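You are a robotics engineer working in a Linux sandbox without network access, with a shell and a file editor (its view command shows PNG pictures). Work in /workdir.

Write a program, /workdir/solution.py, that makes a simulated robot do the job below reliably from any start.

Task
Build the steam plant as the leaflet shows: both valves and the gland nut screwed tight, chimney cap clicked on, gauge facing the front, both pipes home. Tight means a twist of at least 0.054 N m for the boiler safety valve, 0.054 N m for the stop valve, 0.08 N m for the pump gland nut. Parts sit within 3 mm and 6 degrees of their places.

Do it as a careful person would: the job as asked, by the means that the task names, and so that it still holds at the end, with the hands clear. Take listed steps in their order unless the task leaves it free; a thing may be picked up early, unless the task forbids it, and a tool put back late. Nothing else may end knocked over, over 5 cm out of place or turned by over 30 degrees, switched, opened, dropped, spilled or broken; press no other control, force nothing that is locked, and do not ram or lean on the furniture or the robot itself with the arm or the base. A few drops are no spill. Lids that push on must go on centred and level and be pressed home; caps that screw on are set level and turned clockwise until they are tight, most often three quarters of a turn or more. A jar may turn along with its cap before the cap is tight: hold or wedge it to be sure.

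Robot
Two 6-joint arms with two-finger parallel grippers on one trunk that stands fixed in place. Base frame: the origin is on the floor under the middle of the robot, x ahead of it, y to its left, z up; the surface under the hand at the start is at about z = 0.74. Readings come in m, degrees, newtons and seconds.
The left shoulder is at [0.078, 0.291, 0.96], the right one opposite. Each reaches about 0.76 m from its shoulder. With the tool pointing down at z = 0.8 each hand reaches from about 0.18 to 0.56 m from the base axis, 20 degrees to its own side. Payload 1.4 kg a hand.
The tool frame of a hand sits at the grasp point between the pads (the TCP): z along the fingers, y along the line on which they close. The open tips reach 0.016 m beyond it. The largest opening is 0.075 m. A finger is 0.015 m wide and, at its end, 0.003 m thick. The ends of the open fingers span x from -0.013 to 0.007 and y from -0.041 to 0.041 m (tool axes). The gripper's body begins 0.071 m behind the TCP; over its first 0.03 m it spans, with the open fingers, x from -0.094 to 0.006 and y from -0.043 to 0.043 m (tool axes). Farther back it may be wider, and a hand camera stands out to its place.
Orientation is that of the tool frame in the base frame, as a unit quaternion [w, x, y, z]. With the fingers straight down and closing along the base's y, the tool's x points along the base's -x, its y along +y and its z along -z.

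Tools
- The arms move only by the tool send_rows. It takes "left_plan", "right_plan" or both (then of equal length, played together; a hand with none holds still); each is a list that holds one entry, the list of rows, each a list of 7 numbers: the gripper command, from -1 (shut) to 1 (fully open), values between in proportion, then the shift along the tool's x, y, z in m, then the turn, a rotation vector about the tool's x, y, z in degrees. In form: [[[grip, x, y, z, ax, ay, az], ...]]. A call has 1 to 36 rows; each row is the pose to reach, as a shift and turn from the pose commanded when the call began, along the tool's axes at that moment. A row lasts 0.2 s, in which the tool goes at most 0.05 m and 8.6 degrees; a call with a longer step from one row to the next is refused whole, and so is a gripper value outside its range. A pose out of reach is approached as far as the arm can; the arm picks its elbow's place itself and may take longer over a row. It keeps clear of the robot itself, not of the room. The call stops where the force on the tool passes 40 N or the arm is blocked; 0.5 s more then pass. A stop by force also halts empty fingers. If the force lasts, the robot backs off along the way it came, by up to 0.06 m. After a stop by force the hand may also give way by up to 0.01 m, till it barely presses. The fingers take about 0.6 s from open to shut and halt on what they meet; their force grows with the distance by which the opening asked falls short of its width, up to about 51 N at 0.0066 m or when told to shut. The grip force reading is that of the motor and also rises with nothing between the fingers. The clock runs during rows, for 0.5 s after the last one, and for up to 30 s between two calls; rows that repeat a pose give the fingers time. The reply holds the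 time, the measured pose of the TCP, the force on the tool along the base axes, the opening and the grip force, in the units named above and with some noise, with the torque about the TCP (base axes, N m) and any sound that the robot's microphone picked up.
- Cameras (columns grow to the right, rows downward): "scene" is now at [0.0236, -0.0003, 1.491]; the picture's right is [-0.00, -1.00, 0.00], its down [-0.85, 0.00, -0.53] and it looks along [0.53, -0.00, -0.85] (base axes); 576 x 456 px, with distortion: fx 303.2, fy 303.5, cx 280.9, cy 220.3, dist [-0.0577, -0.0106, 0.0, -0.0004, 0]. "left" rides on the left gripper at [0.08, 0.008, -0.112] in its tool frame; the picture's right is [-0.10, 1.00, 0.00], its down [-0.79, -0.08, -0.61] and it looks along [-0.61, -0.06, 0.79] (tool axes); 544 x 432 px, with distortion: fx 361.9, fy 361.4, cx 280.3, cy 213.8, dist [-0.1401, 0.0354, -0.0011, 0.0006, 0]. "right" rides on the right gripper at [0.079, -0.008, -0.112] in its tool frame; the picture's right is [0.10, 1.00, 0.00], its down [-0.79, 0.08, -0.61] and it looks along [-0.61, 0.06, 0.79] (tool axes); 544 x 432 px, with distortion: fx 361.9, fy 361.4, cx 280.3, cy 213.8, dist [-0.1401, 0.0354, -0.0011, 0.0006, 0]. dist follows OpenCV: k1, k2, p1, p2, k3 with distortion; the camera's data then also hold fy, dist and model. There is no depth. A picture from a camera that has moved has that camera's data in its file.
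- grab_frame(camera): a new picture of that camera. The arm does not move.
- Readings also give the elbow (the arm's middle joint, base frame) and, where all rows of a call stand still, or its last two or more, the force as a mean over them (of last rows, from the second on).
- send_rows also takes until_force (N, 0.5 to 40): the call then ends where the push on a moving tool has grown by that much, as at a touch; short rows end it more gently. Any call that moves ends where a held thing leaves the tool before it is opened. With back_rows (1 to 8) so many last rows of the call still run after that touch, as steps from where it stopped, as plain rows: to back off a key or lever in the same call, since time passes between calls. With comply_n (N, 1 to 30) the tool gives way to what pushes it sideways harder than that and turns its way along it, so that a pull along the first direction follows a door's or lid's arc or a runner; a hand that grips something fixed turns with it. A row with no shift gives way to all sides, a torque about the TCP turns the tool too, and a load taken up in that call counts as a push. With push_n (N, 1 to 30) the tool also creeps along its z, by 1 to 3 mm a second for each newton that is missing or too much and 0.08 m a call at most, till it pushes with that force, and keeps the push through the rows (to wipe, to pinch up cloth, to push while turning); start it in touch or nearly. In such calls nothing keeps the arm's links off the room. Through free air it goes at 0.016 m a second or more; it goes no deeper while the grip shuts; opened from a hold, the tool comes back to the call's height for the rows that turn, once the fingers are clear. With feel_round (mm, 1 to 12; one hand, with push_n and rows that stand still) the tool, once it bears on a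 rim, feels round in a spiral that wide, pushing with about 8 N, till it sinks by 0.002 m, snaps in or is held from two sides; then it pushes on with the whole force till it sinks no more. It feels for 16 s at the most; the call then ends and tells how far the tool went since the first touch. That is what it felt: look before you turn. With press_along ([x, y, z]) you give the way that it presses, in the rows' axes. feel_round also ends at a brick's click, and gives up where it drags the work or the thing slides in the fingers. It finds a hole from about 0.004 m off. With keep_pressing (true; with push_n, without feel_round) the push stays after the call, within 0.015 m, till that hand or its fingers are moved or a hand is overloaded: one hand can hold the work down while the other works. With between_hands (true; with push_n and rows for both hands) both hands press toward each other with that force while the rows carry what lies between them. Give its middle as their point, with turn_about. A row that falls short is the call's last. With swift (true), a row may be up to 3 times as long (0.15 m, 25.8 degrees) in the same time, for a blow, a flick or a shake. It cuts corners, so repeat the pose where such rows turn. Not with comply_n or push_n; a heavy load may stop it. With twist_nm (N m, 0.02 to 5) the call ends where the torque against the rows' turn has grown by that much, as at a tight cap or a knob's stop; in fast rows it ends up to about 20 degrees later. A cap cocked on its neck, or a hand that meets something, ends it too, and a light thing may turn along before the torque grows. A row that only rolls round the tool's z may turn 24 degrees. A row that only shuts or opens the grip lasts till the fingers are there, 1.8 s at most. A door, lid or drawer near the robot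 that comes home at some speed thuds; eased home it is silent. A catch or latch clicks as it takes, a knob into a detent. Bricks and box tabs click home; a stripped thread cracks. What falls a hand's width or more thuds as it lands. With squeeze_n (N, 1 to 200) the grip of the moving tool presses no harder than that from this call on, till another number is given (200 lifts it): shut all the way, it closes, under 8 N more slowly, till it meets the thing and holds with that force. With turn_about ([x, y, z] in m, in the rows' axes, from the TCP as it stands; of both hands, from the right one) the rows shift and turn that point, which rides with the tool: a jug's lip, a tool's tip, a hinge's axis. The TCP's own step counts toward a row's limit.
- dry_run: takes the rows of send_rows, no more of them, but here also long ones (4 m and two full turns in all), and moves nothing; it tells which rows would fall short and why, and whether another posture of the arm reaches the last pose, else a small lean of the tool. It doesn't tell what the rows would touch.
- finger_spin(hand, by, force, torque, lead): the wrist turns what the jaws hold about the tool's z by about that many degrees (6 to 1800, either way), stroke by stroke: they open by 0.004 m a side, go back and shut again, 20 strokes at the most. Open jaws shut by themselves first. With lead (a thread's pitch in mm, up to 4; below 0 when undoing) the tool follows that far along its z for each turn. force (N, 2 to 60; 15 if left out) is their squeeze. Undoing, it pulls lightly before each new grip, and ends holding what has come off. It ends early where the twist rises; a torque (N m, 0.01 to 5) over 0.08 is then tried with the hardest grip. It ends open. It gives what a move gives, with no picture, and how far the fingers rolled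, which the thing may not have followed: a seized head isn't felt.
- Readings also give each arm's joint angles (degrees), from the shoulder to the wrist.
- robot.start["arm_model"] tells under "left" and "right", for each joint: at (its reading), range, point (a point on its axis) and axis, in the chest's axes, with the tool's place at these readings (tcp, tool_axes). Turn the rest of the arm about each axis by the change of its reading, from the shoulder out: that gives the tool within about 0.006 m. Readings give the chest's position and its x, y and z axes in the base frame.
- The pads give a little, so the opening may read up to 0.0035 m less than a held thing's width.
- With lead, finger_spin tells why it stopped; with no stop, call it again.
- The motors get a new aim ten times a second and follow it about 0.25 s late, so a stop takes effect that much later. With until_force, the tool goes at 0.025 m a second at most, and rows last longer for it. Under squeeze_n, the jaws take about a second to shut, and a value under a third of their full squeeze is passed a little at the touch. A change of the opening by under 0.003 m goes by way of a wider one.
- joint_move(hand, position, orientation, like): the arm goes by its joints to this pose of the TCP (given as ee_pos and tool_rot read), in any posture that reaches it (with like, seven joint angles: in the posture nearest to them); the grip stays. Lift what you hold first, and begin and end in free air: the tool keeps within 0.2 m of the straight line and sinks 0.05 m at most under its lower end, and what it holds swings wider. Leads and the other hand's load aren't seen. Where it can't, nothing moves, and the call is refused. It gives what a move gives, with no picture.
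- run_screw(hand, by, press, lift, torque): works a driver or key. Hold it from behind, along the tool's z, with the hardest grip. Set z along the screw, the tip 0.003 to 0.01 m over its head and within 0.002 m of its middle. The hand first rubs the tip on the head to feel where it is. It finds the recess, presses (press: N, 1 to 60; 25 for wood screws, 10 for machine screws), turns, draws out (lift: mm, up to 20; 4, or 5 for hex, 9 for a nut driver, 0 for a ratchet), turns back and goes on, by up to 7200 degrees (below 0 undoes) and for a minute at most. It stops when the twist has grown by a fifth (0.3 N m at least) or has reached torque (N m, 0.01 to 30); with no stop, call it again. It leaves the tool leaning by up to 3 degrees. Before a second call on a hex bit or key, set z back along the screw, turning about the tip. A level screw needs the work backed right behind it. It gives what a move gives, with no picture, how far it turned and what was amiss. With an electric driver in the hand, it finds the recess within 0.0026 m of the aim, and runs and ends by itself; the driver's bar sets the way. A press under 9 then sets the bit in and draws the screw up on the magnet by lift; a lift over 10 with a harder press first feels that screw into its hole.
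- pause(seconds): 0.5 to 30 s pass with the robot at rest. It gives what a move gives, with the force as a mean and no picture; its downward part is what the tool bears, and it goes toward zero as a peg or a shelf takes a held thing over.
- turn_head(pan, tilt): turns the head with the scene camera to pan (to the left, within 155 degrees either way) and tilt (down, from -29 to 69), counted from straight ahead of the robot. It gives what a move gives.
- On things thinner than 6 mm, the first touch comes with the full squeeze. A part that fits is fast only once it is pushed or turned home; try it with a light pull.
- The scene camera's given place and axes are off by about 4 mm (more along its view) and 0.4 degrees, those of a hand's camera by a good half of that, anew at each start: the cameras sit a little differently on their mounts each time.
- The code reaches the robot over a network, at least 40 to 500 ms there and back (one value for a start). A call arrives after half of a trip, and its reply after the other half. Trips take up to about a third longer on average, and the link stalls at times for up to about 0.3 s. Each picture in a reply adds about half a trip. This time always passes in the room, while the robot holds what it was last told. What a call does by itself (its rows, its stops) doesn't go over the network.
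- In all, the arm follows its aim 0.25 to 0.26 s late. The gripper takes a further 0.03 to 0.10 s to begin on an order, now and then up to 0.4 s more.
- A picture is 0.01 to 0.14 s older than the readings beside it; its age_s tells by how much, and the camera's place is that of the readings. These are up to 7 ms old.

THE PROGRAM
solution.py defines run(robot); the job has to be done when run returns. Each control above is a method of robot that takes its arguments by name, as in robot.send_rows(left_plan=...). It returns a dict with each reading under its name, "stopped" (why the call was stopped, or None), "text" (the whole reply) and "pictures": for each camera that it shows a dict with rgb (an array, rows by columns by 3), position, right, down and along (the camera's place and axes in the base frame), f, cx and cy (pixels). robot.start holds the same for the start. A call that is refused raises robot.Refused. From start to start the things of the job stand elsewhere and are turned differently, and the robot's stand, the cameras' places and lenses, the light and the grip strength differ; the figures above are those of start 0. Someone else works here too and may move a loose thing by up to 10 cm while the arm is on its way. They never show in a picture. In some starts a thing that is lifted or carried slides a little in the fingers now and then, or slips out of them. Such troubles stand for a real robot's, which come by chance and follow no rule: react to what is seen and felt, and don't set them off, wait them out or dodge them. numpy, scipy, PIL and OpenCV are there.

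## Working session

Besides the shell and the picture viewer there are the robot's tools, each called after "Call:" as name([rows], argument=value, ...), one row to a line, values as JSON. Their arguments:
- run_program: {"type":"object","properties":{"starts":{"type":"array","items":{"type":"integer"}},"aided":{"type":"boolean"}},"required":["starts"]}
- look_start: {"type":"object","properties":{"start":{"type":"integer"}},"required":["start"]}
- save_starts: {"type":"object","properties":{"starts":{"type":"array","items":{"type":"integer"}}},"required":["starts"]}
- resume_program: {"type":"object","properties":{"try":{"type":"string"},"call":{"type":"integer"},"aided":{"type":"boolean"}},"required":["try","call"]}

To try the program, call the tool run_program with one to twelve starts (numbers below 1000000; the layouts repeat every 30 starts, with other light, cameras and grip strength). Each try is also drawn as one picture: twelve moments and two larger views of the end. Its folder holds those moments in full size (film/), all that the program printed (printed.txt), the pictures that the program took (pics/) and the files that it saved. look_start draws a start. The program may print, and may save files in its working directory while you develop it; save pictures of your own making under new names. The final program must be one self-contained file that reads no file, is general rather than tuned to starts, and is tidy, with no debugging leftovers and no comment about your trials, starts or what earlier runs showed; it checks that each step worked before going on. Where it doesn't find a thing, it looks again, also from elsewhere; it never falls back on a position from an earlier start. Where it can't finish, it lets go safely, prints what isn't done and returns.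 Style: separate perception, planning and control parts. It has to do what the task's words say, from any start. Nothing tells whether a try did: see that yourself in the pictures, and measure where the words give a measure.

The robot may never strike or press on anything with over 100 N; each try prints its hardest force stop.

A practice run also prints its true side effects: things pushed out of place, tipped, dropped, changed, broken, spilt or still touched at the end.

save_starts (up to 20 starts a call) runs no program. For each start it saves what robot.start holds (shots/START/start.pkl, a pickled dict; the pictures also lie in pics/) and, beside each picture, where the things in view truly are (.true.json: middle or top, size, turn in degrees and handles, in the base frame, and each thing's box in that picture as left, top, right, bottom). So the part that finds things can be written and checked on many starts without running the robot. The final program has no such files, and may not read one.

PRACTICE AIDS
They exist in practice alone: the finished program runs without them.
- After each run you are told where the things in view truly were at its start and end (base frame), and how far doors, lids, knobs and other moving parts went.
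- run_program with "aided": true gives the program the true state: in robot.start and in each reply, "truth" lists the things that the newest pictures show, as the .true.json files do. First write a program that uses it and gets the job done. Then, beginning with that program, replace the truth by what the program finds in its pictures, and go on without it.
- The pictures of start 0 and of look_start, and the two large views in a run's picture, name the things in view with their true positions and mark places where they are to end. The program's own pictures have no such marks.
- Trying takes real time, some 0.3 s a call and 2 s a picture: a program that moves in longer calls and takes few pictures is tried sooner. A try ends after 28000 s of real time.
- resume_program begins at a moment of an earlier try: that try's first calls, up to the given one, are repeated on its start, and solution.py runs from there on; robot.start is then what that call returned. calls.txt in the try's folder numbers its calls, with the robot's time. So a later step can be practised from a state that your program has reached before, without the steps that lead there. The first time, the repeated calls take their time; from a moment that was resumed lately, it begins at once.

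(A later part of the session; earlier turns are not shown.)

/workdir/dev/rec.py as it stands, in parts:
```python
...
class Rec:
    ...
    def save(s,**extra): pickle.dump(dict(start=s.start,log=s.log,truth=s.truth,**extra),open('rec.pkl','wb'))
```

```bash
cd /workdir && cat src/50_job.py
```

```text
# =============================================================================
# The job
# =============================================================================

MOST_LEGS, MOST_DEAD_ENDS, MOST_REPAIRS = 20, 3, 6


def first_look(rig):
    """Parks the arms out of the head's sight and finds the board."""
    for hand in rig.hands:
        hand.find_mount()
        hand.travel([posture(hand, PARK)], opening=0)
    for pan, tilt in (0, 54), (10, 46), (-10, 62):
        scene = Scene.from_overview(rig.overview(pan, tilt))
        if scene:
            return scene
    raise Trouble("the bedplate was not found")


@contextlib.contextmanager
def tolerated():
    """Reports trouble in a step that the job can go on without."""
    try:
        yield
    except Trouble as trouble:
        print(f"trouble: {trouble}")


class Builder:
    """Fits the parts in the leaflet's order, and gets over what goes wrong on the way."""

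    def __init__(self, rig):
        self.rig, self.scene = rig, first_look(rig)
        self.pilot = Pilot(rig, self.scene)
        self.watcher = Watcher(self.pilot)
        self.fitted, self.doubtful = set(), []

    def router(self, kind, barred=()):
        return Router(self.scene, self.rig.hands, kind, barred)

    def carry_out(self, kind, leg, barred):
        """Makes a transfer. If it fails, the hand draws back and the grasp is barred."""
        transfer = Transfer(self.watcher, kind, leg)
        try:
            transfer.run()
        except Trouble as trouble:
            self.rig.has_knocked |= transfer.has_touched
            if transfer.attempted is not None:
                barred.append((leg.hand, transfer.attempted))
            with tolerated():
                transfer.abandon(isinstance(trouble, Lost))
            raise

    def lay_down(self):
        """Empties the hands onto the board."""
        for body in [hand.load for hand in self.rig.hands if hand.load]:
            kind, barred = KINDS[body.name], []
            for _ in range(3):
                leg = body.parent and self.router(kind, barred).way_down(body)
                with tolerated():
                    if leg:
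                        self.carry_out(kind, leg, barred)

    def early_leg(self, kind, barred):
        """A transfer that moves a part aside now, if the plant will stand in the way when its turn comes."""
        self.lay_down()
        body, future = self.scene.parts[kind.name], self.scene.foreseen(kind)
        late = Router(future, self.rig.hands, kind).first_leg(future.parts[kind.name])
        if late and late.cost < 3 * TRANSFER_COST or self.scene.near_seat(body):
            return None
        early = self.router(kind, barred).first_leg(body, future)
        return early if early and (not late or early.cost < late.cost - 1.5) else None

    def next_leg(self, kind, barred):
        """The next transfer on a part's way to its seat; none while an earlier part is off its own."""
        if self.rig.has_knocked:
            self.watcher.review(self.doubtful)
        for _ in range(3):
            if self.missing()[0] == kind.name and self.scene.is_askew(self.scene.parts[kind.name]):
                nudge(self.watcher, kind)
        if self.missing()[0] != kind.name:
            return None
        leg = self.router(kind, barred).first_leg(self.scene.parts[kind.name])
        if leg is None:
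            raise Lost(f"there is no way to take the {kind.name} to its seat")
        return leg

    def work_on(self, kind, choose):
        """Makes the transfers that are chosen for a part, and finds it again when it is lost."""
        barred, dead_ends, lost, dropped = [], 0, kind.name not in self.scene.parts, False
        for _ in range(MOST_LEGS):
            leg = None
            try:
                if lost:
                    self.lay_down()
                    self.watcher.find_again(kind)
                if dropped:
                    self.prepare()
                lost = dropped = False
                leg = not self.scene.is_seated(kind) and choose(kind, barred)
                if not leg:
                    return
                self.carry_out(kind, leg, barred)
            except Trouble as trouble:
                print(f"trouble: {trouble}")
                lost, dropped = lost or isinstance(trouble, (Lost, Unseen)), dropped or isinstance(trouble, Dropped)
                dead_ends += leg is None
            if dead_ends == MOST_DEAD_ENDS:
                return

    def prepare(self):
        """Finds the loose parts, and moves aside those that could not be reached later."""
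        self.watcher.take_stock()
        for kind in KINDS.values():
            self.work_on(kind, self.early_leg)
            self.lay_down()

    def fit(self, kind):
        """Fits a part, or puts one right that has been disturbed."""
        is_repair = kind.name in self.fitted
        self.lay_down()
        if not (is_repair and self.watcher.confirm(kind, []) or self.scene.is_pinned(kind)):
            self.work_on(kind, self.next_leg)
        if self.scene.is_seated(kind):
            self.fitted.add(kind.name)
            self.rig.has_knocked |= is_repair
        elif self.missing()[0] == kind.name:
            self.lay_down()
            body = self.scene.parts.get(kind.name)
            if not (is_repair and body and self.scene.near_seat(body)):
                raise Trouble(f"the {kind.name} could not be fitted")
            self.scene.attach(kind)
            self.doubtful.append(kind.name)

    def build(self):
        """Fits the first part that is missing, till a last look finds none."""
        self.prepare()
        for _ in range(len(KINDS) + 2 * MOST_REPAIRS):
            if not self.missing():
                self.watcher.review(self.doubtful)
            if not self.missing():
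                return
            self.fit(KINDS[self.missing()[0]])

    def finish(self):
        """Lets go, draws the arms back and returns the parts that are not surely fitted."""
        self.lay_down()
        for hand in self.rig.hands:
            with tolerated():
                self.pilot.park(hand)
        return self.doubtful + self.missing()

    def missing(self):
        return [name for name, kind in KINDS.items() if not self.scene.is_seated(kind)]


def run(robot):
    missing = list(KINDS)
    with tolerated():
        builder = Builder(Rig(robot))
        with tolerated():
            builder.build()
        missing = builder.finish()
    print(f"not fitted: {', '.join(missing)}" if missing else "the steam plant is built")
```

```bash
cd /workdir && cp solution.py /tmp/sol_046.py && rm -rf /tmp/src_046 && cp -r src /tmp/src_046 && grep -nE "open\(|import |truth|pickle" solution.py
```

```text
7:import contextlib
8:import copy
9:import itertools
10:from dataclasses import dataclass
12:import cv2
13:import numpy as np
14:from scipy.spatial import ConvexHull, cKDTree
15:from scipy.spatial.transform import Rotation
```

Call:
run_program(starts=[249,250,252,253,254,256,257,258,259,260,261,264])

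```text
start 249: the program ran to its end; ended at 1288 s after 760 calls; force stops 0; side effects: none; picture: runs/046_start249/film.png
truly, at the start (base frame, m): gas burner middle [0.373, -0.049, 0.758], turned -176.0 degrees; firebox middle [0.291, 0.359, 0.775], turned -121.0 degrees; upright boiler middle [0.482, 0.337, 0.799], turned 88.0 degrees; tall chimney middle [0.54, 0.27, 0.786], turned -95.0 degrees; small boiler gauge middle [0.335, 0.135, 0.779], turned -90.0 degrees; feed pump middle [0.38, -0.414, 0.776], turned -129.0 degrees; pump ram middle [0.291, -0.006, 0.755], turned -52.0 degrees; copper feed tank middle [0.419, -0.211, 0.78], turned 3.0 degrees; water strainer middle [0.408, -0.339, 0.762], turned 23.0 degrees; feed tank lid middle [0.266, -0.226, 0.758], turned 49.0 degrees; wide copper pipe middle [0.335, 0.055, 0.782], turned -90.0 degrees; narrow copper pipe middle [0.335, -0.04, 0.776], turned -90.0 degrees; boiler safety valve middle [0.405, 0.27, 0.767], turned -90.0 degrees; stop valve middle [0.482, 0.251, 0.763], turned 37.0 degrees; copper chimney cap middle [0.335, 0.2, 0.757], turned -90.0 degrees; pump gland nut middle [0.346, -0.121, 0.757], turned 129.0 degrees
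truly, at the end (base frame, m): firebox middle [0.469, 0.165, 0.783], turned -91.0 degrees; upright boiler middle [0.469, 0.157, 0.852], turned -90.0 degrees; tall chimney middle [0.469, 0.165, 0.927], turned -104.0 degrees; small boiler gauge middle [0.433, 0.166, 0.897], turned -90.0 degrees; feed pump middle [0.469, 0.06, 0.793], turned -90.0 degrees; pump ram middle [0.469, 0.059, 0.83], turned 151.0 degrees; copper feed tank middle [0.469, -0.02, 0.788], turned -90.0 degrees; feed tank lid middle [0.469, -0.027, 0.821], turned -28.0 degrees; wide copper pipe middle [0.469, 0.104, 0.84], turned -90.0 degrees; narrow copper pipe middle [0.47, 0.023, 0.834], turned -90.0 degrees; boiler safety valve middle [0.469, 0.185, 0.909], turned -97.0 degrees; stop valve middle [0.469, 0.146, 0.908], turned 59.0 degrees; copper chimney cap middle [0.469, 0.165, 0.964], turned -85.0 degrees; pump gland nut middle [0.469, 0.06, 0.831], turned 177.0 degrees
the steam plant is built

start 250: the program ran to its end; ended at 1417 s after 909 calls; force stops 0; side effects: none; picture: runs/046_start250/film.png
truly, at the start (base frame, m): gas burner middle [0.367, 0.407, 0.753], turned 67.0 degrees; firebox middle [0.611, 0.609, 0.766], turned 0.0 degrees; upright boiler middle [0.715, 0.459, 0.796], turned 136.0 degrees; tall chimney middle [0.626, 0.376, 0.786], turned 61.0 degrees; small boiler gauge middle [0.435, 0.235, 0.779], turned -90.0 degrees; feed pump middle [0.51, -0.124, 0.785], turned 71.0 degrees; pump ram middle [0.361, 0.072, 0.783], turned 58.0 degrees; copper feed tank middle [0.666, -0.066, 0.78], turned -64.0 degrees; water strainer middle [0.615, -0.218, 0.762], turned 15.0 degrees; feed tank lid middle [0.422, -0.123, 0.762], turned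 7.0 degrees; wide copper pipe middle [0.435, 0.155, 0.782], turned -90.0 degrees; narrow copper pipe middle [0.435, 0.06, 0.776], turned -90.0 degrees; boiler safety valve middle [0.505, 0.37, 0.767], turned -90.0 degrees; stop valve middle [0.57, 0.37, 0.763], turned -90.0 degrees; copper chimney cap middle [0.435, 0.3, 0.757], turned -90.0 degrees; pump gland nut middle [0.46, -0.007, 0.757], turned 99.0 degrees
truly, at the end (base frame, m): firebox middle [0.57, 0.264, 0.783], turned -90.0 degrees; upright boiler middle [0.57, 0.256, 0.852], turned -90.0 degrees; tall chimney middle [0.57, 0.264, 0.927], turned 57.0 degrees; small boiler gauge middle [0.533, 0.265, 0.897], turned -88.0 degrees; feed pump middle [0.569, 0.159, 0.793], turned 90.0 degrees; pump ram middle [0.569, 0.159, 0.83], turned 76.0 degrees; copper feed tank middle [0.569, 0.079, 0.788], turned -90.0 degrees; feed tank lid middle [0.569, 0.072, 0.821], turned 11.0 degrees; wide copper pipe middle [0.57, 0.203, 0.84], turned -91.0 degrees; narrow copper pipe middle [0.569, 0.122, 0.834], turned -90.0 degrees; boiler safety valve middle [0.57, 0.284, 0.909], turned -91.0 degrees; stop valve middle [0.57, 0.245, 0.908], turned -58.0 degrees; copper chimney cap middle [0.57, 0.264, 0.964], turned -87.0 degrees; pump gland nut middle [0.569, 0.159, 0.831], turned 170.0 degrees
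trouble: the narrow pipe has shifted in the jaws
the steam plant is built

start 252: the program ran to its end; ended at 1317 s after 711 calls; force stops 0; side effects: none; picture: runs/046_start252/film.png
truly, at the start (base frame, m): gas burner middle [0.577, 0.196, 0.758], turned 113.0 degrees; firebox middle [0.406, 0.513, 0.766], turned 104.0 degrees; upright boiler middle [0.477, 0.391, 0.799], turned 115.0 degrees; tall chimney middle [0.548, 0.272, 0.786], turned 19.0 degrees; small boiler gauge middle [0.335, 0.135, 0.779], turned -90.0 degrees; feed pump middle [0.475, -0.235, 0.785], turned -39.0 degrees; pump ram middle [0.28, 0.025, 0.754], turned 145.0 degrees; copper feed tank middle [0.645, -0.252, 0.771], turned 20.0 degrees; water strainer middle [0.459, -0.324, 0.762], turned -83.0 degrees; feed tank lid middle [0.324, -0.298, 0.76], turned -107.0 degrees; wide copper pipe middle [0.335, 0.055, 0.782], turned -90.0 degrees; narrow copper pipe middle [0.335, -0.04, 0.776], turned -90.0 degrees; boiler safety valve middle [0.405, 0.27, 0.767], turned -90.0 degrees; stop valve middle [0.47, 0.27, 0.763], turned -90.0 degrees; copper chimney cap middle [0.333, 0.212, 0.757], turned 39.0 degrees; pump gland nut middle [0.33, -0.125, 0.757], turned -90.0 degrees
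truly, at the end (base frame, m): firebox middle [0.47, 0.165, 0.783], turned 90.0 degrees; upright boiler middle [0.469, 0.156, 0.852], turned -91.0 degrees; tall chimney middle [0.47, 0.165, 0.927], turned 7.0 degrees; small boiler gauge middle [0.433, 0.166, 0.897], turned -90.0 degrees; feed pump middle [0.469, 0.059, 0.793], turned 89.0 degrees; pump ram middle [0.469, 0.059, 0.83], turned 18.0 degrees; copper feed tank middle [0.469, -0.02, 0.788], turned -90.0 degrees; feed tank lid middle [0.469, -0.027, 0.821], turned 2.0 degrees; wide copper pipe middle [0.469, 0.104, 0.84], turned -90.0 degrees; narrow copper pipe middle [0.469, 0.022, 0.834], turned -90.0 degrees; boiler safety valve middle [0.47, 0.185, 0.909], turned -104.0 degrees; stop valve middle [0.469, 0.146, 0.908], turned -87.0 degrees; copper chimney cap middle [0.47, 0.165, 0.964], turned 54.0 degrees; pump gland nut middle [0.469, 0.059, 0.831], turned -28.0 degrees
the steam plant is built

start 253: the program ran to its end; ended at 1602 s after 860 calls; force stops 0; side effects: none; picture: runs/046_start253/film.png
truly, at the start (base frame, m): gas burner middle [0.514, 0.361, 0.758], turned 115.0 degrees; firebox middle [0.651, 0.241, 0.772], turned 3.0 degrees; upright boiler middle [0.39, 0.457, 0.794], turned 55.0 degrees; tall chimney middle [0.572, 0.252, 0.786], turned -38.0 degrees; small boiler gauge middle [0.385, 0.135, 0.779], turned -90.0 degrees; feed pump middle [0.633, 0.147, 0.785], turned -84.0 degrees; pump ram middle [0.631, -0.195, 0.754], turned 86.0 degrees; copper feed tank middle [0.562, -0.273, 0.78], turned -18.0 degrees; water strainer middle [0.55, -0.185, 0.771], turned 142.0 degrees; feed tank lid middle [0.422, -0.274, 0.762], turned 102.0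 degrees; wide copper pipe middle [0.385, 0.055, 0.782], turned -90.0 degrees; narrow copper pipe middle [0.385, -0.04, 0.776], turned -90.0 degrees; boiler safety valve middle [0.455, 0.27, 0.767], turned -90.0 degrees; stop valve middle [0.52, 0.27, 0.763], turned -90.0 degrees; copper chimney cap middle [0.385, 0.2, 0.757], turned -90.0 degrees; pump gland nut middle [0.38, -0.125, 0.757], turned -90.0 degrees
truly, at the end (base frame, m): firebox middle [0.52, 0.165, 0.783], turned 89.0 degrees; upright boiler middle [0.52, 0.156, 0.852], turned -90.0 degrees; tall chimney middle [0.52, 0.165, 0.927], turned -29.0 degrees; small boiler gauge middle [0.483, 0.165, 0.897], turned -89.0 degrees; feed pump middle [0.52, 0.059, 0.793], turned -91.0 degrees; pump ram middle [0.52, 0.058, 0.83], turned 161.0 degrees; copper feed tank middle [0.52, -0.021, 0.788], turned -90.0 degrees; feed tank lid middle [0.52, -0.028, 0.821], turned 132.0 degrees; wide copper pipe middle [0.52, 0.103, 0.84], turned -90.0 degrees; narrow copper pipe middle [0.52, 0.022, 0.834], turned -89.0 degrees; boiler safety valve middle [0.52, 0.184, 0.909], turned -81.0 degrees; stop valve middle [0.52, 0.145, 0.908], turned -62.0 degrees; copper chimney cap middle [0.52, 0.165, 0.964], turned -92.0 degrees; pump gland nut middle [0.52, 0.059, 0.831], turned -21.0 degrees
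the steam plant is built

start 254: the program ran to its end; ended at 1319 s after 809 calls; force stops 0; side effects: none; picture: runs/046_start254/film.png
truly, at the start (base frame, m): gas burner middle [0.374, 0.28, 0.758], turned 69.0 degrees; firebox middle [0.382, 0.377, 0.775], turned -38.0 degrees; upright boiler middle [0.554, 0.407, 0.795], turned 73.0 degrees; tall chimney middle [0.59, 0.22, 0.786], turned -95.0 degrees; small boiler gauge middle [0.385, 0.085, 0.779], turned -90.0 degrees; feed pump middle [0.42, -0.372, 0.776], turned 32.0 degrees; pump ram middle [0.413, -0.252, 0.758], turned -28.0 degrees; copper feed tank middle [0.569, -0.376, 0.775], turned -176.0 degrees; feed tank lid middle [0.325, -0.259, 0.76], turned -178.0 degrees; wide copper pipe middle [0.385, 0.005, 0.782], turned -90.0 degrees; narrow copper pipe middle [0.385, -0.09, 0.776], turned -90.0 degrees; boiler safety valve middle [0.455, 0.22, 0.767], turned -90.0 degrees; stop valve middle [0.52, 0.22, 0.763], turned -90.0 degrees; copper chimney cap middle [0.4, 0.143, 0.757], turned 95.0 degrees; pump gland nut middle [0.38, -0.175, 0.757], turned -90.0 degrees; steam plant board middle [0.485, 0.02, 0.757], turned -90.0 degrees
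truly, at the end (base frame, m): firebox middle [0.52, 0.115, 0.783], turned -91.0 degrees; upright boiler middle [0.52, 0.106, 0.852], turned -90.0 degrees; tall chimney middle [0.52, 0.115, 0.927], turned -99.0 degrees; small boiler gauge middle [0.483, 0.115, 0.897], turned -90.0 degrees; feed pump middle [0.52, 0.009, 0.793], turned 90.0 degrees; pump ram middle [0.519, 0.009, 0.83], turned 106.0 degrees; copper feed tank middle [0.52, -0.071, 0.788], turned -90.0 degrees; feed tank lid middle [0.52, -0.078, 0.821], turned 92.0 degrees; wide copper pipe middle [0.52, 0.053, 0.84], turned -90.0 degrees; narrow copper pipe middle [0.52, -0.029, 0.834], turned -90.0 degrees; boiler safety valve middle [0.52, 0.135, 0.909], turned -94.0 degrees; stop valve middle [0.52, 0.096, 0.908], turned -79.0 degrees; copper chimney cap middle [0.52, 0.115, 0.964], turned 105.0 degrees; pump gland nut middle [0.52, 0.009, 0.831], turned -71.0 degrees
the steam plant is built

start 256: the program ran to its end; ended at 1501 s after 844 calls; force stops 0; side effects: none; picture: runs/046_start256/film.png
truly, at the start (base frame, m): gas burner middle [0.267, -0.087, 0.749], turned 163.0 degrees; firebox middle [0.342, 0.346, 0.773], turned -27.0 degrees; upright boiler middle [0.538, 0.401, 0.775], turned -178.0 degrees; tall chimney middle [0.54, 0.17, 0.786], turned -95.0 degrees; small boiler gauge middle [0.335, 0.035, 0.779], turned -90.0 degrees; feed pump middle [0.603, -0.007, 0.782], turned 97.0 degrees; pump ram middle [0.411, -0.21, 0.758], turned -83.0 degrees; copper feed tank middle [0.57, -0.383, 0.78], turned 180.0 degrees; water strainer middle [0.568, -0.108, 0.771], turned 104.0 degrees; feed tank lid middle [0.372, -0.481, 0.753], turned 97.0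 degrees; wide copper pipe middle [0.335, -0.045, 0.782], turned -90.0 degrees; narrow copper pipe middle [0.335, -0.14, 0.776], turned -90.0 degrees; boiler safety valve middle [0.405, 0.17, 0.767], turned -90.0 degrees; stop valve middle [0.468, 0.185, 0.763], turned 95.0 degrees; copper chimney cap middle [0.335, 0.1, 0.757], turned -90.0 degrees; pump gland nut middle [0.33, -0.225, 0.757], turned -90.0 degrees
truly, at the end (base frame, m): firebox middle [0.469, 0.065, 0.783], turned -90.0 degrees; upright boiler middle [0.469, 0.057, 0.852], turned -90.0 degrees; tall chimney middle [0.469, 0.065, 0.927], turned -103.0 degrees; small boiler gauge middle [0.432, 0.065, 0.897], turned -88.0 degrees; feed pump middle [0.469, -0.04, 0.793], turned 90.0 degrees; pump ram middle [0.469, -0.04, 0.83], turned -153.0 degrees; copper feed tank middle [0.469, -0.12, 0.788], turned -90.0 degrees; feed tank lid middle [0.469, -0.128, 0.821], turned -170.0 degrees; wide copper pipe middle [0.469, 0.004, 0.84], turned -90.0 degrees; narrow copper pipe middle [0.469, -0.078, 0.834], turned -90.0 degrees; boiler safety valve middle [0.469, 0.085, 0.909], turned -102.0 degrees; stop valve middle [0.469, 0.046, 0.908], turned 77.0 degrees; copper chimney cap middle [0.469, 0.065, 0.964], turned -84.0 degrees; pump gland nut middle [0.469, -0.04, 0.831], turned -59.0 degrees
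the steam plant is built

start 257: the program ran to its end; ended at 1668 s after 827 calls; force stops 0; side effects: none; picture: runs/046_start257/film.png
truly, at the start (base frame, m): gas burner middle [0.652, 0.336, 0.753], turned -65.0 degrees; firebox middle [0.449, 0.512, 0.775], turned -33.0 degrees; upright boiler middle [0.621, 0.543, 0.797], turned -109.0 degrees; tall chimney middle [0.59, 0.37, 0.786], turned -95.0 degrees; small boiler gauge middle [0.385, 0.235, 0.779], turned -90.0 degrees; feed pump middle [0.634, -0.145, 0.785], turned -127.0 degrees; pump ram middle [0.6, 0.042, 0.758], turned -5.0 degrees; copper feed tank middle [0.375, -0.117, 0.78], turned -84.0 degrees; water strainer middle [0.612, -0.065, 0.771], turned -71.0 degrees; feed tank lid middle [0.419, -0.223, 0.753], turned 68.0 degrees; wide copper pipe middle [0.385, 0.155, 0.782], turned -90.0 degrees; narrow copper pipe middle [0.385, 0.06, 0.776], turned -90.0 degrees; boiler safety valve middle [0.429, 0.393, 0.757], turned -134.0 degrees; stop valve middle [0.52, 0.37, 0.763], turned -90.0 degrees; copper chimney cap middle [0.385, 0.3, 0.757], turned -90.0 degrees; pump gland nut middle [0.392, -0.045, 0.757], turned 44.0 degrees
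truly, at the end (base frame, m): firebox middle [0.519, 0.265, 0.783], turned -90.0 degrees; upright boiler middle [0.519, 0.256, 0.852], turned -89.0 degrees; tall chimney middle [0.519, 0.265, 0.927], turned 12.0 degrees; small boiler gauge middle [0.482, 0.265, 0.897], turned -89.0 degrees; feed pump middle [0.519, 0.159, 0.793], turned -90.0 degrees; pump ram middle [0.519, 0.159, 0.83], turned 72.0 degrees; copper feed tank middle [0.519, 0.08, 0.788], turned -90.0 degrees; feed tank lid middle [0.519, 0.073, 0.821], turned 121.0 degrees; wide copper pipe middle [0.519, 0.204, 0.84], turned -91.0 degrees; narrow copper pipe middle [0.519, 0.123, 0.834], turned -90.0 degrees; boiler safety valve middle [0.519, 0.285, 0.909], turned 47.0 degrees; stop valve middle [0.52, 0.246, 0.908], turned -73.0 degrees; copper chimney cap middle [0.519, 0.265, 0.964], turned -90.0 degrees; pump gland nut middle [0.519, 0.159, 0.831], turned 91.0 degrees
trouble: the chimney is not where it was
trouble: the chimney lies otherwise than planned
trouble: the strainer is not on its seat
the steam plant is built

start 258: the program ran to its end; ended at 1461 s after 952 calls; force stops 0; side effects: none; picture: runs/046_start258/film.png
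truly, at the start (base frame, m): gas burner middle [0.35, 0.264, 0.749], turned 149.0 degrees; firebox middle [0.669, 0.271, 0.775], turned -14.0 degrees; upright boiler middle [0.422, 0.382, 0.79], turned -119.0 degrees; tall chimney middle [0.64, 0.17, 0.786], turned -95.0 degrees; small boiler gauge middle [0.435, 0.035, 0.779], turned -90.0 degrees; feed pump middle [0.495, -0.424, 0.776], turned 167.0 degrees; pump ram middle [0.373, -0.087, 0.783], turned -7.0 degrees; copper feed tank middle [0.674, -0.466, 0.771], turned 14.0 degrees; water strainer middle [0.507, -0.326, 0.771], turned -14.0 degrees; feed tank lid middle [0.508, -0.238, 0.762], turned -156.0 degrees; wide copper pipe middle [0.435, -0.045, 0.782], turned -90.0 degrees; narrow copper pipe middle [0.435, -0.14, 0.776], turned -90.0 degrees; boiler safety valve middle [0.505, 0.17, 0.767], turned -90.0 degrees; stop valve middle [0.576, 0.184, 0.763], turned -123.0 degrees; copper chimney cap middle [0.418, 0.105, 0.757], turned -99.0 degrees; pump gland nut middle [0.432, -0.209, 0.757], turned 22.0 degrees
truly, at the end (base frame, m): firebox middle [0.57, 0.065, 0.783], turned -91.0 degrees; upright boiler middle [0.57, 0.056, 0.852], turned -90.0 degrees; tall chimney middle [0.57, 0.065, 0.927], turned -109.0 degrees; small boiler gauge middle [0.533, 0.065, 0.897], turned -89.0 degrees; feed pump middle [0.57, -0.041, 0.793], turned -90.0 degrees; pump ram middle [0.569, -0.041, 0.83], turned -15.0 degrees; copper feed tank middle [0.57, -0.121, 0.788], turned -90.0 degrees; feed tank lid middle [0.569, -0.128, 0.821], turned -145.0 degrees; wide copper pipe middle [0.57, 0.003, 0.84], turned -90.0 degrees; narrow copper pipe middle [0.57, -0.078, 0.834], turned -90.0 degrees; boiler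 safety valve middle [0.57, 0.084, 0.909], turned -78.0 degrees; stop valve middle [0.57, 0.045, 0.908], turned -129.0 degrees; copper chimney cap middle [0.57, 0.065, 0.964], turned -108.0 degrees; pump gland nut middle [0.57, -0.041, 0.831], turned 54.0 degrees
trouble: the pump is not where it was
trouble: the pump has left the jaws
the steam plant is built

start 259: the program ran to its end; ended at 1634 s after 1020 calls; force stops 0; side effects: none; picture: runs/046_start259/film.png
truly, at the start (base frame, m): gas burner middle [0.7, 0.276, 0.754], turned -20.0 degrees; firebox middle [0.486, 0.361, 0.771], turned 42.0 degrees; upright boiler middle [0.422, 0.205, 0.799], turned -136.0 degrees; tall chimney middle [0.64, 0.17, 0.786], turned -95.0 degrees; small boiler gauge middle [0.435, 0.035, 0.779], turned -90.0 degrees; feed pump middle [0.362, -0.073, 0.781], turned 65.0 degrees; pump ram middle [0.669, -0.259, 0.754], turned 104.0 degrees; copper feed tank middle [0.575, -0.291, 0.78], turned 69.0 degrees; water strainer middle [0.511, -0.415, 0.762], turned 173.0 degrees; feed tank lid middle [0.37, -0.242, 0.759], turned -69.0 degrees; wide copper pipe middle [0.435, -0.045, 0.782], turned -90.0 degrees; narrow copper pipe middle [0.435, -0.14, 0.776], turned -90.0 degrees; boiler safety valve middle [0.505, 0.17, 0.767], turned -90.0 degrees; stop valve middle [0.57, 0.17, 0.763], turned -90.0 degrees; copper chimney cap middle [0.435, 0.1, 0.757], turned -90.0 degrees; pump gland nut middle [0.452, -0.225, 0.757], turned -100.0 degrees
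truly, at the end (base frame, m): firebox middle [0.57, 0.065, 0.783], turned -90.0 degrees; upright boiler middle [0.57, 0.056, 0.852], turned -90.0 degrees; tall chimney middle [0.57, 0.065, 0.927], turned -112.0 degrees; small boiler gauge middle [0.533, 0.065, 0.897], turned -92.0 degrees; feed pump middle [0.57, -0.041, 0.793], turned 90.0 degrees; pump ram middle [0.57, -0.041, 0.83], turned 120.0 degrees; copper feed tank middle [0.57, -0.121, 0.788], turned -90.0 degrees; feed tank lid middle [0.57, -0.128, 0.821], turned -68.0 degrees; wide copper pipe middle [0.57, 0.003, 0.84], turned -90.0 degrees; narrow copper pipe middle [0.57, -0.078, 0.834], turned -90.0 degrees; boiler safety valve middle [0.57, 0.084, 0.909], turned -88.0 degrees; stop valve middle [0.57, 0.045, 0.908], turned -95.0 degrees; copper chimney cap middle [0.57, 0.065, 0.964], turned -96.0 degrees; pump gland nut middle [0.57, -0.041, 0.831], turned -64.0 degrees
trouble: the burner lies otherwise than planned
trouble: the ram does not go in
the steam plant is built

start 260: the program ran to its end; ended at 1541 s after 1027 calls; force stops 0; side effects: none; picture: runs/046_start260/film.png
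truly, at the start (base frame, m): gas burner middle [0.421, 0.157, 0.754], turned 7.0 degrees; firebox middle [0.451, 0.361, 0.771], turned -1.0 degrees; upright boiler middle [0.677, 0.304, 0.799], turned 172.0 degrees; tall chimney middle [0.69, 0.17, 0.786], turned -95.0 degrees; small boiler gauge middle [0.503, 0.047, 0.776], turned 116.0 degrees; feed pump middle [0.41, -0.065, 0.781], turned -173.0 degrees; pump ram middle [0.555, -0.292, 0.758], turned -43.0 degrees; copper feed tank middle [0.677, -0.406, 0.777], turned 75.0 degrees; water strainer middle [0.444, -0.006, 0.771], turned 14.0 degrees; feed tank lid middle [0.521, -0.398, 0.76], turned -152.0 degrees; wide copper pipe middle [0.485, -0.045, 0.782], turned -90.0 degrees; narrow copper pipe middle [0.485, -0.14, 0.776], turned -90.0 degrees; boiler safety valve middle [0.555, 0.17, 0.767], turned -90.0 degrees; stop valve middle [0.606, 0.18, 0.763], turned -6.0 degrees; copper chimney cap middle [0.485, 0.1, 0.757], turned -90.0 degrees; pump gland nut middle [0.48, -0.225, 0.757], turned -90.0 degrees
truly, at the end (base frame, m): firebox middle [0.62, 0.065, 0.783], turned -90.0 degrees; upright boiler middle [0.62, 0.056, 0.852], turned -90.0 degrees; tall chimney middle [0.62, 0.065, 0.927], turned -97.0 degrees; small boiler gauge middle [0.583, 0.065, 0.897], turned -90.0 degrees; feed pump middle [0.62, -0.041, 0.793], turned 91.0 degrees; pump ram middle [0.62, -0.041, 0.83], turned 110.0 degrees; copper feed tank middle [0.62, -0.121, 0.788], turned -90.0 degrees; feed tank lid middle [0.62, -0.128, 0.821], turned -71.0 degrees; wide copper pipe middle [0.62, 0.003, 0.84], turned -90.0 degrees; narrow copper pipe middle [0.62, -0.078, 0.834], turned -91.0 degrees; boiler safety valve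 middle [0.62, 0.084, 0.909], turned -76.0 degrees; stop valve middle [0.62, 0.045, 0.908], turned -3.0 degrees; copper chimney cap middle [0.62, 0.065, 0.964], turned -78.0 degrees; pump gland nut middle [0.62, -0.041, 0.831], turned -53.0 degrees
the steam plant is built

start 261: the program ran to its end; ended at 2279 s after 1309 calls; force stops 0; side effects: none; picture: runs/046_start261/film.png
truly, at the start (base frame, m): gas burner middle [0.533, 0.404, 0.758], turned 162.0 degrees; firebox middle [0.517, 0.497, 0.772], turned 30.0 degrees; upright boiler middle [0.654, 0.55, 0.775], turned -12.0 degrees; tall chimney middle [0.59, 0.32, 0.786], turned -95.0 degrees; small boiler gauge middle [0.385, 0.185, 0.779], turned -90.0 degrees; feed pump middle [0.45, -0.086, 0.785], turned -127.0 degrees; pump ram middle [0.455, -0.186, 0.758], turned -61.0 degrees; copper feed tank middle [0.588, -0.221, 0.78], turned 42.0 degrees; water strainer middle [0.308, 0.003, 0.749], turned -91.0 degrees; feed tank lid middle [0.328, -0.227, 0.761], turned 128.0 degrees; wide copper pipe middle [0.385, 0.105, 0.782], turned -90.0 degrees; narrow copper pipe middle [0.385, 0.01, 0.776], turned -90.0 degrees; boiler safety valve middle [0.455, 0.32, 0.767], turned -90.0 degrees; stop valve middle [0.538, 0.331, 0.763], turned -176.0 degrees; copper chimney cap middle [0.399, 0.268, 0.757], turned 87.0 degrees; pump gland nut middle [0.38, -0.075, 0.757], turned -90.0 degrees
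truly, at the end (base frame, m): firebox middle [0.52, 0.215, 0.783], turned -91.0 degrees; upright boiler middle [0.519, 0.207, 0.852], turned -91.0 degrees; tall chimney middle [0.519, 0.215, 0.927], turned -110.0 degrees; small boiler gauge middle [0.482, 0.216, 0.897], turned -91.0 degrees; feed pump middle [0.52, 0.109, 0.793], turned -91.0 degrees; pump ram middle [0.52, 0.11, 0.83], turned 161.0 degrees; copper feed tank middle [0.519, 0.03, 0.788], turned -90.0 degrees; feed tank lid middle [0.519, 0.023, 0.821], turned -157.0 degrees; wide copper pipe middle [0.519, 0.153, 0.84], turned -88.0 degrees; narrow copper pipe middle [0.519, 0.073, 0.834], turned -90.0 degrees; boiler safety valve middle [0.52, 0.235, 0.909], turned -114.0 degrees; stop valve middle [0.519, 0.196, 0.908], turned -172.0 degrees; copper chimney cap middle [0.519, 0.215, 0.964], turned 90.0 degrees; pump gland nut middle [0.52, 0.109, 0.831], turned -33.0 degrees
trouble: the boiler has shifted in the jaws
trouble: there is no way to take the boiler to its seat
trouble: the safety valve lies otherwise than planned
trouble: the strainer has left the jaws
trouble: the strainer lies otherwise than planned
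trouble: the strainer is not where it was
trouble: the strainer has left the jaws
trouble: the strainer is not where it was
trouble: the strainer is not where it was
trouble: the ram is held otherwise than planned
trouble: the ram is not where it was
the steam plant is built

start 264: the program ran to its end; ended at 1631 s after 921 calls; force stops 0; side effects: none; picture: runs/046_start264/film.png
truly, at the start (base frame, m): gas burner middle [0.277, 0.284, 0.755], turned 106.0 degrees; firebox middle [0.329, 0.446, 0.772], turned 45.0 degrees; upright boiler middle [0.518, 0.416, 0.799], turned 175.0 degrees; tall chimney middle [0.54, 0.27, 0.786], turned -95.0 degrees; small boiler gauge middle [0.335, 0.135, 0.779], turned -90.0 degrees; feed pump middle [0.42, -0.367, 0.776], turned 96.0 degrees; pump ram middle [0.603, 0.031, 0.749], turned 6.0 degrees; copper feed tank middle [0.543, -0.322, 0.771], turned -39.0 degrees; water strainer middle [0.549, -0.002, 0.771], turned -53.0 degrees; feed tank lid middle [0.298, -0.379, 0.753], turned 143.0 degrees; wide copper pipe middle [0.335, 0.055, 0.782], turned -90.0 degrees; narrow copper pipe middle [0.335, -0.04, 0.776], turned -90.0 degrees; boiler safety valve middle [0.416, 0.304, 0.757], turned 179.0 degrees; stop valve middle [0.47, 0.27, 0.763], turned -90.0 degrees; copper chimney cap middle [0.335, 0.2, 0.757], turned -90.0 degrees; pump gland nut middle [0.314, -0.139, 0.757], turned 40.0 degrees
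truly, at the end (base frame, m): firebox middle [0.47, 0.165, 0.783], turned 89.0 degrees; upright boiler middle [0.47, 0.156, 0.852], turned -91.0 degrees; tall chimney middle [0.47, 0.165, 0.927], turned -105.0 degrees; small boiler gauge middle [0.433, 0.166, 0.897], turned -90.0 degrees; feed pump middle [0.47, 0.059, 0.793], turned 89.0 degrees; pump ram middle [0.47, 0.059, 0.83], turned 43.0 degrees; copper feed tank middle [0.47, -0.021, 0.788], turned -90.0 degrees; feed tank lid middle [0.469, -0.028, 0.821], turned -98.0 degrees; wide copper pipe middle [0.47, 0.103, 0.84], turned -89.0 degrees; narrow copper pipe middle [0.47, 0.022, 0.834], turned -90.0 degrees; boiler safety valve middle [0.471, 0.184, 0.909], turned 150.0 degrees; stop valve middle [0.47, 0.145, 0.908], turned -63.0 degrees; copper chimney cap middle [0.47, 0.165, 0.964], turned -83.0 degrees; pump gland nut middle [0.47, 0.059, 0.831], turned 87.0 degrees
trouble: the tank has left the jaws
trouble: the lid has left the jaws
trouble: the ram lies otherwise than planned
trouble: the ram lies otherwise than planned
trouble: the ram lies otherwise than planned
trouble: the ram lies otherwise than planned
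the steam plant is built
```

```bash
cd /workdir && ls runs/046_start261 && ls runs/046_start261/film | head -30 && cmp solution.py /tmp/sol_046.py && echo same && cat dev/tq.py | head -40; cat dev/drops.py | head -40; head -5 runs/046_start261/calls.txt | cut -c1-300
```

```text
calls.txt
film
film.png
pics
printed.txt
solution.py
00_0s.png
01_58s.png
02_181s.png
03_440s.png
04_746s.png
05_1021s.png
06_1222s.png
07_1418s.png
08_1583s.png
09_1850s.png
10_2097s.png
11_2279s.png
same
import re,sys,glob
for d in sorted(sum([glob.glob('/workdir/runs/'+a) for a in sys.argv[1:]],[])):
    out=''
    for l in open(d+'/log.txt'):
        if '=== LEG' in l:
            if out.count(' ')>6: print(out)
            m=re.search(r'LEG (\w+) \w* ?(left|right).* put (\S+)',l); out=f"{d.split('start')[1]:>3} {m[1][:4]} {m[2][0]} {m[3]:7}"; tot=0
        m=re.search(r'stroke end \[\S+ \S+ (\S+)\] lag \[\S+ \S+ (\S+)\]',l)
        if m: out+=f' {float(m[1])*100:.0f}/{float(m[2])*10:.0f}'
    if out.count(' ')>6: print(out)
import pickle,numpy as np
from S import *
np.set_printoptions(precision=3,suppress=True,linewidth=200)
import glob
for d in sorted(glob.glob('/workdir/runs/02[78]_start*')):
    try: raw=pickle.load(open(d+'/raw.pkl','rb'))
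    except Exception: continue
    L=open(d+'/log.txt').read().split('\n')
    ck=sorted(glob.glob(d+'/m/ck*.pkl'))[0]; B,_=pickle.load(open(ck,'rb'))
    for l in L:
        if 'TEXT' in l and 'left the tool' in l:
            n=int(l[1:l.index(']')])
            r=[r for r in raw if r[0]>n][0]; m=B.rig.hands[r[1]=='right'].model
            p=m.tool(r[8])[:3,3]; print(d[-11:],n,r[1][0],r[2],'from',m.tool(r[4])[:3,3],'at',p,'off table %.3f'%B.scene.off_table(p),'thud' in l)
1 2.2 s send_rows
2 5.4 s send_rows
3 6.6 s turn_head
4 6.6 s grab_frame
5 9.7 s send_rows
```

View /workdir/runs/046_start261/film.png

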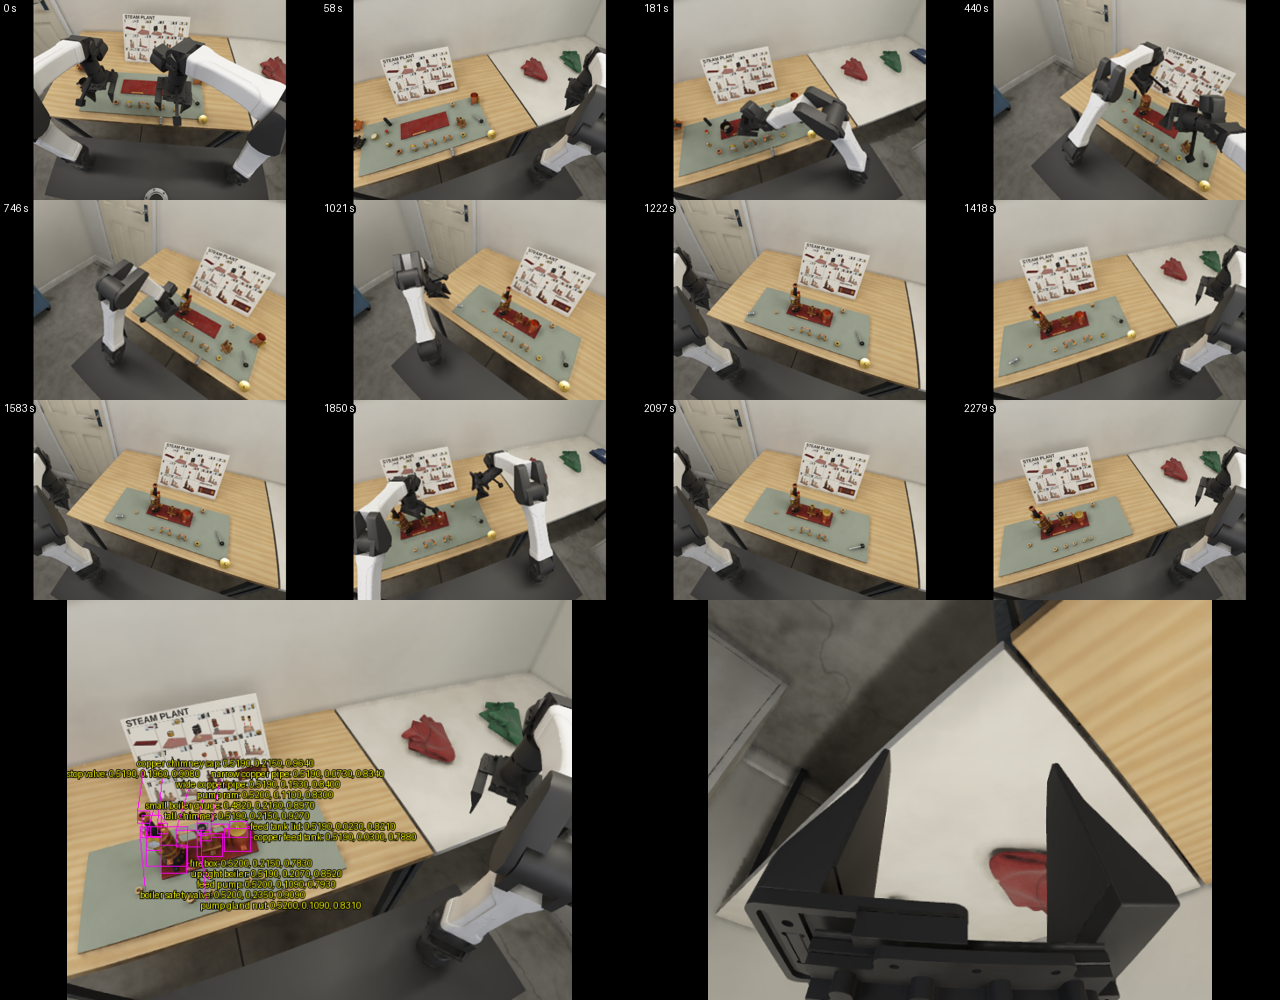

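```bash
cd /workdir && cat > /tmp/chk.py <<'EOF'
import numpy as np
names='firebox boiler chimney gauge pump ram tank lid wide narrow safety stop cap nut'.split()
ref=np.array([[0,0,783],[0,-9,852],[0,0,927],[-37,0,897],[0,-106,793],[0,-106,830],[0,-186,788],[0,-193,821],[0,-61.5,840],[0,-143,834],[0,19.5,909],[0,-19.5,908],[0,0,964],[0,-106,831]])
E={
249:('469 165 783 469 157 852 469 165 927 433 166 897 469 60 793 469 59 830 469 -20 788 469 -27 821 469 104 840 470 23 834 469 185 909 469 146 908 469 165 964 469 60 831',-90),
250:('570 264 783 570 256 852 570 264 927 533 265 897 569 159 793 569 159 830 569 79 788 569 72 821 570 203 840 569 122 834 570 284 909 570 245 908 570 264 964 569 159 831',-88),
252:('470 165 783 469 156 852 470 165 927 433 166 897 469 59 793 469 59 830 469 -20 788 469 -27 821 469 104 840 469 22 834 470 185 909 469 146 908 470 165 964 469 59 831',-90),
253:('520 165 783 520 156 852 520 165 927 483 165 897 520 59 793 520 58 830 520 -21 788 520 -28 821 520 103 840 520 22 834 520 184 909 520 145 908 520 165 964 520 59 831',-89),
254:('520 115 783 520 106 852 520 115 927 483 115 897 520 9 793 519 9 830 520 -71 788 520 -78 821 520 53 840 520 -29 834 520 135 909 520 96 908 520 115 964 520 9 831',-90),
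256:('469 65 783 469 57 852 469 65 927 432 65 897 469 -40 793 469 -40 830 469 -120 788 469 -128 821 469 4 840 469 -78 834 469 85 909 469 46 908 469 65 964 469 -40 831',-88),
257:('519 265 783 519 256 852 519 265 927 482 265 897 519 159 793 519 159 830 519 80 788 519 73 821 519 204 840 519 123 834 519 285 909 520 246 908 519 265 964 519 159 831',-89),
258:('570 65 783 570 56 852 570 65 927 533 65 897 570 -41 793 569 -41 830 570 -121 788 569 -128 821 570 3 840 570 -78 834 570 84 909 570 45 908 570 65 964 570 -41 831',-89),
259:('570 65 783 570 56 852 570 65 927 533 65 897 570 -41 793 570 -41 830 570 -121 788 570 -128 821 570 3 840 570 -78 834 570 84 909 570 45 908 570 65 964 570 -41 831',-92),
260:('620 65 783 620 56 852 620 65 927 583 65 897 620 -41 793 620 -41 830 620 -121 788 620 -128 821 620 3 840 620 -78 834 620 84 909 620 45 908 620 65 964 620 -41 831',-90),
261:('520 215 783 519 207 852 519 215 927 482 216 897 520 109 793 520 110 830 519 30 788 519 23 821 519 153 840 519 73 834 520 235 909 519 196 908 519 215 964 520 109 831',-91),
264:('470 165 783 470 156 852 470 165 927 433 166 897 470 59 793 470 59 830 470 -21 788 469 -28 821 470 103 840 470 22 834 471 184 909 470 145 908 470 165 964 470 59 831',-90)}
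for s,(t,g) in E.items():
    p=np.array(t.split(),float).reshape(-1,3); d=np.linalg.norm(p-ref-[p[0,0],p[0,1],0],axis=1)
    print(s,'worst %.1f mm (%s)'%(d.max(),names[d.argmax()]),'gauge off by',abs(g+90),'deg')
EOF
python3 /tmp/chk.py
python3 - <<'EOF'
import glob
from PIL import Image, ImageDraw
ds=sorted(glob.glob('/workdir/runs/046_start*'))
W=Image.new('RGB',(4*480,3*380))
for i,d in enumerate(ds):
    im=Image.open(sorted(glob.glob(d+'/film/*.png'))[-1]).convert('RGB').resize((480,380))
    ImageDraw.Draw(im).text((4,4),d[-3:],fill='yellow'); W.paste(im,(i%4*480,i//4*380))
W.save('/tmp/ends046.png')
EOF
ls runs/046_start257/pics | wc -l; ls runs/046_start257/pics | tail -12
```

```text
249 worst 1.4 mm (gauge) gauge off by 0 deg
250 worst 1.4 mm (pump) gauge off by 2 deg
252 worst 1.4 mm (tank) gauge off by 0 deg
253 worst 1.0 mm (ram) gauge off by 1 deg
254 worst 1.0 mm (ram) gauge off by 0 deg
256 worst 1.0 mm (boiler) gauge off by 2 deg
257 worst 1.1 mm (stop) gauge off by 1 deg
258 worst 1.0 mm (ram) gauge off by 1 deg
259 worst 0.5 mm (wide) gauge off by 2 deg
260 worst 0.5 mm (wide) gauge off by 0 deg
261 worst 1.4 mm (boiler) gauge off by 1 deg
264 worst 1.1 mm (safety) gauge off by 0 deg
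378
875_left.json
875_left.png
876_right.json
876_right.png
878_left.json
878_left.png
880_right.json
880_right.png
882_left.json
882_left.png
884_right.json
884_right.png
```

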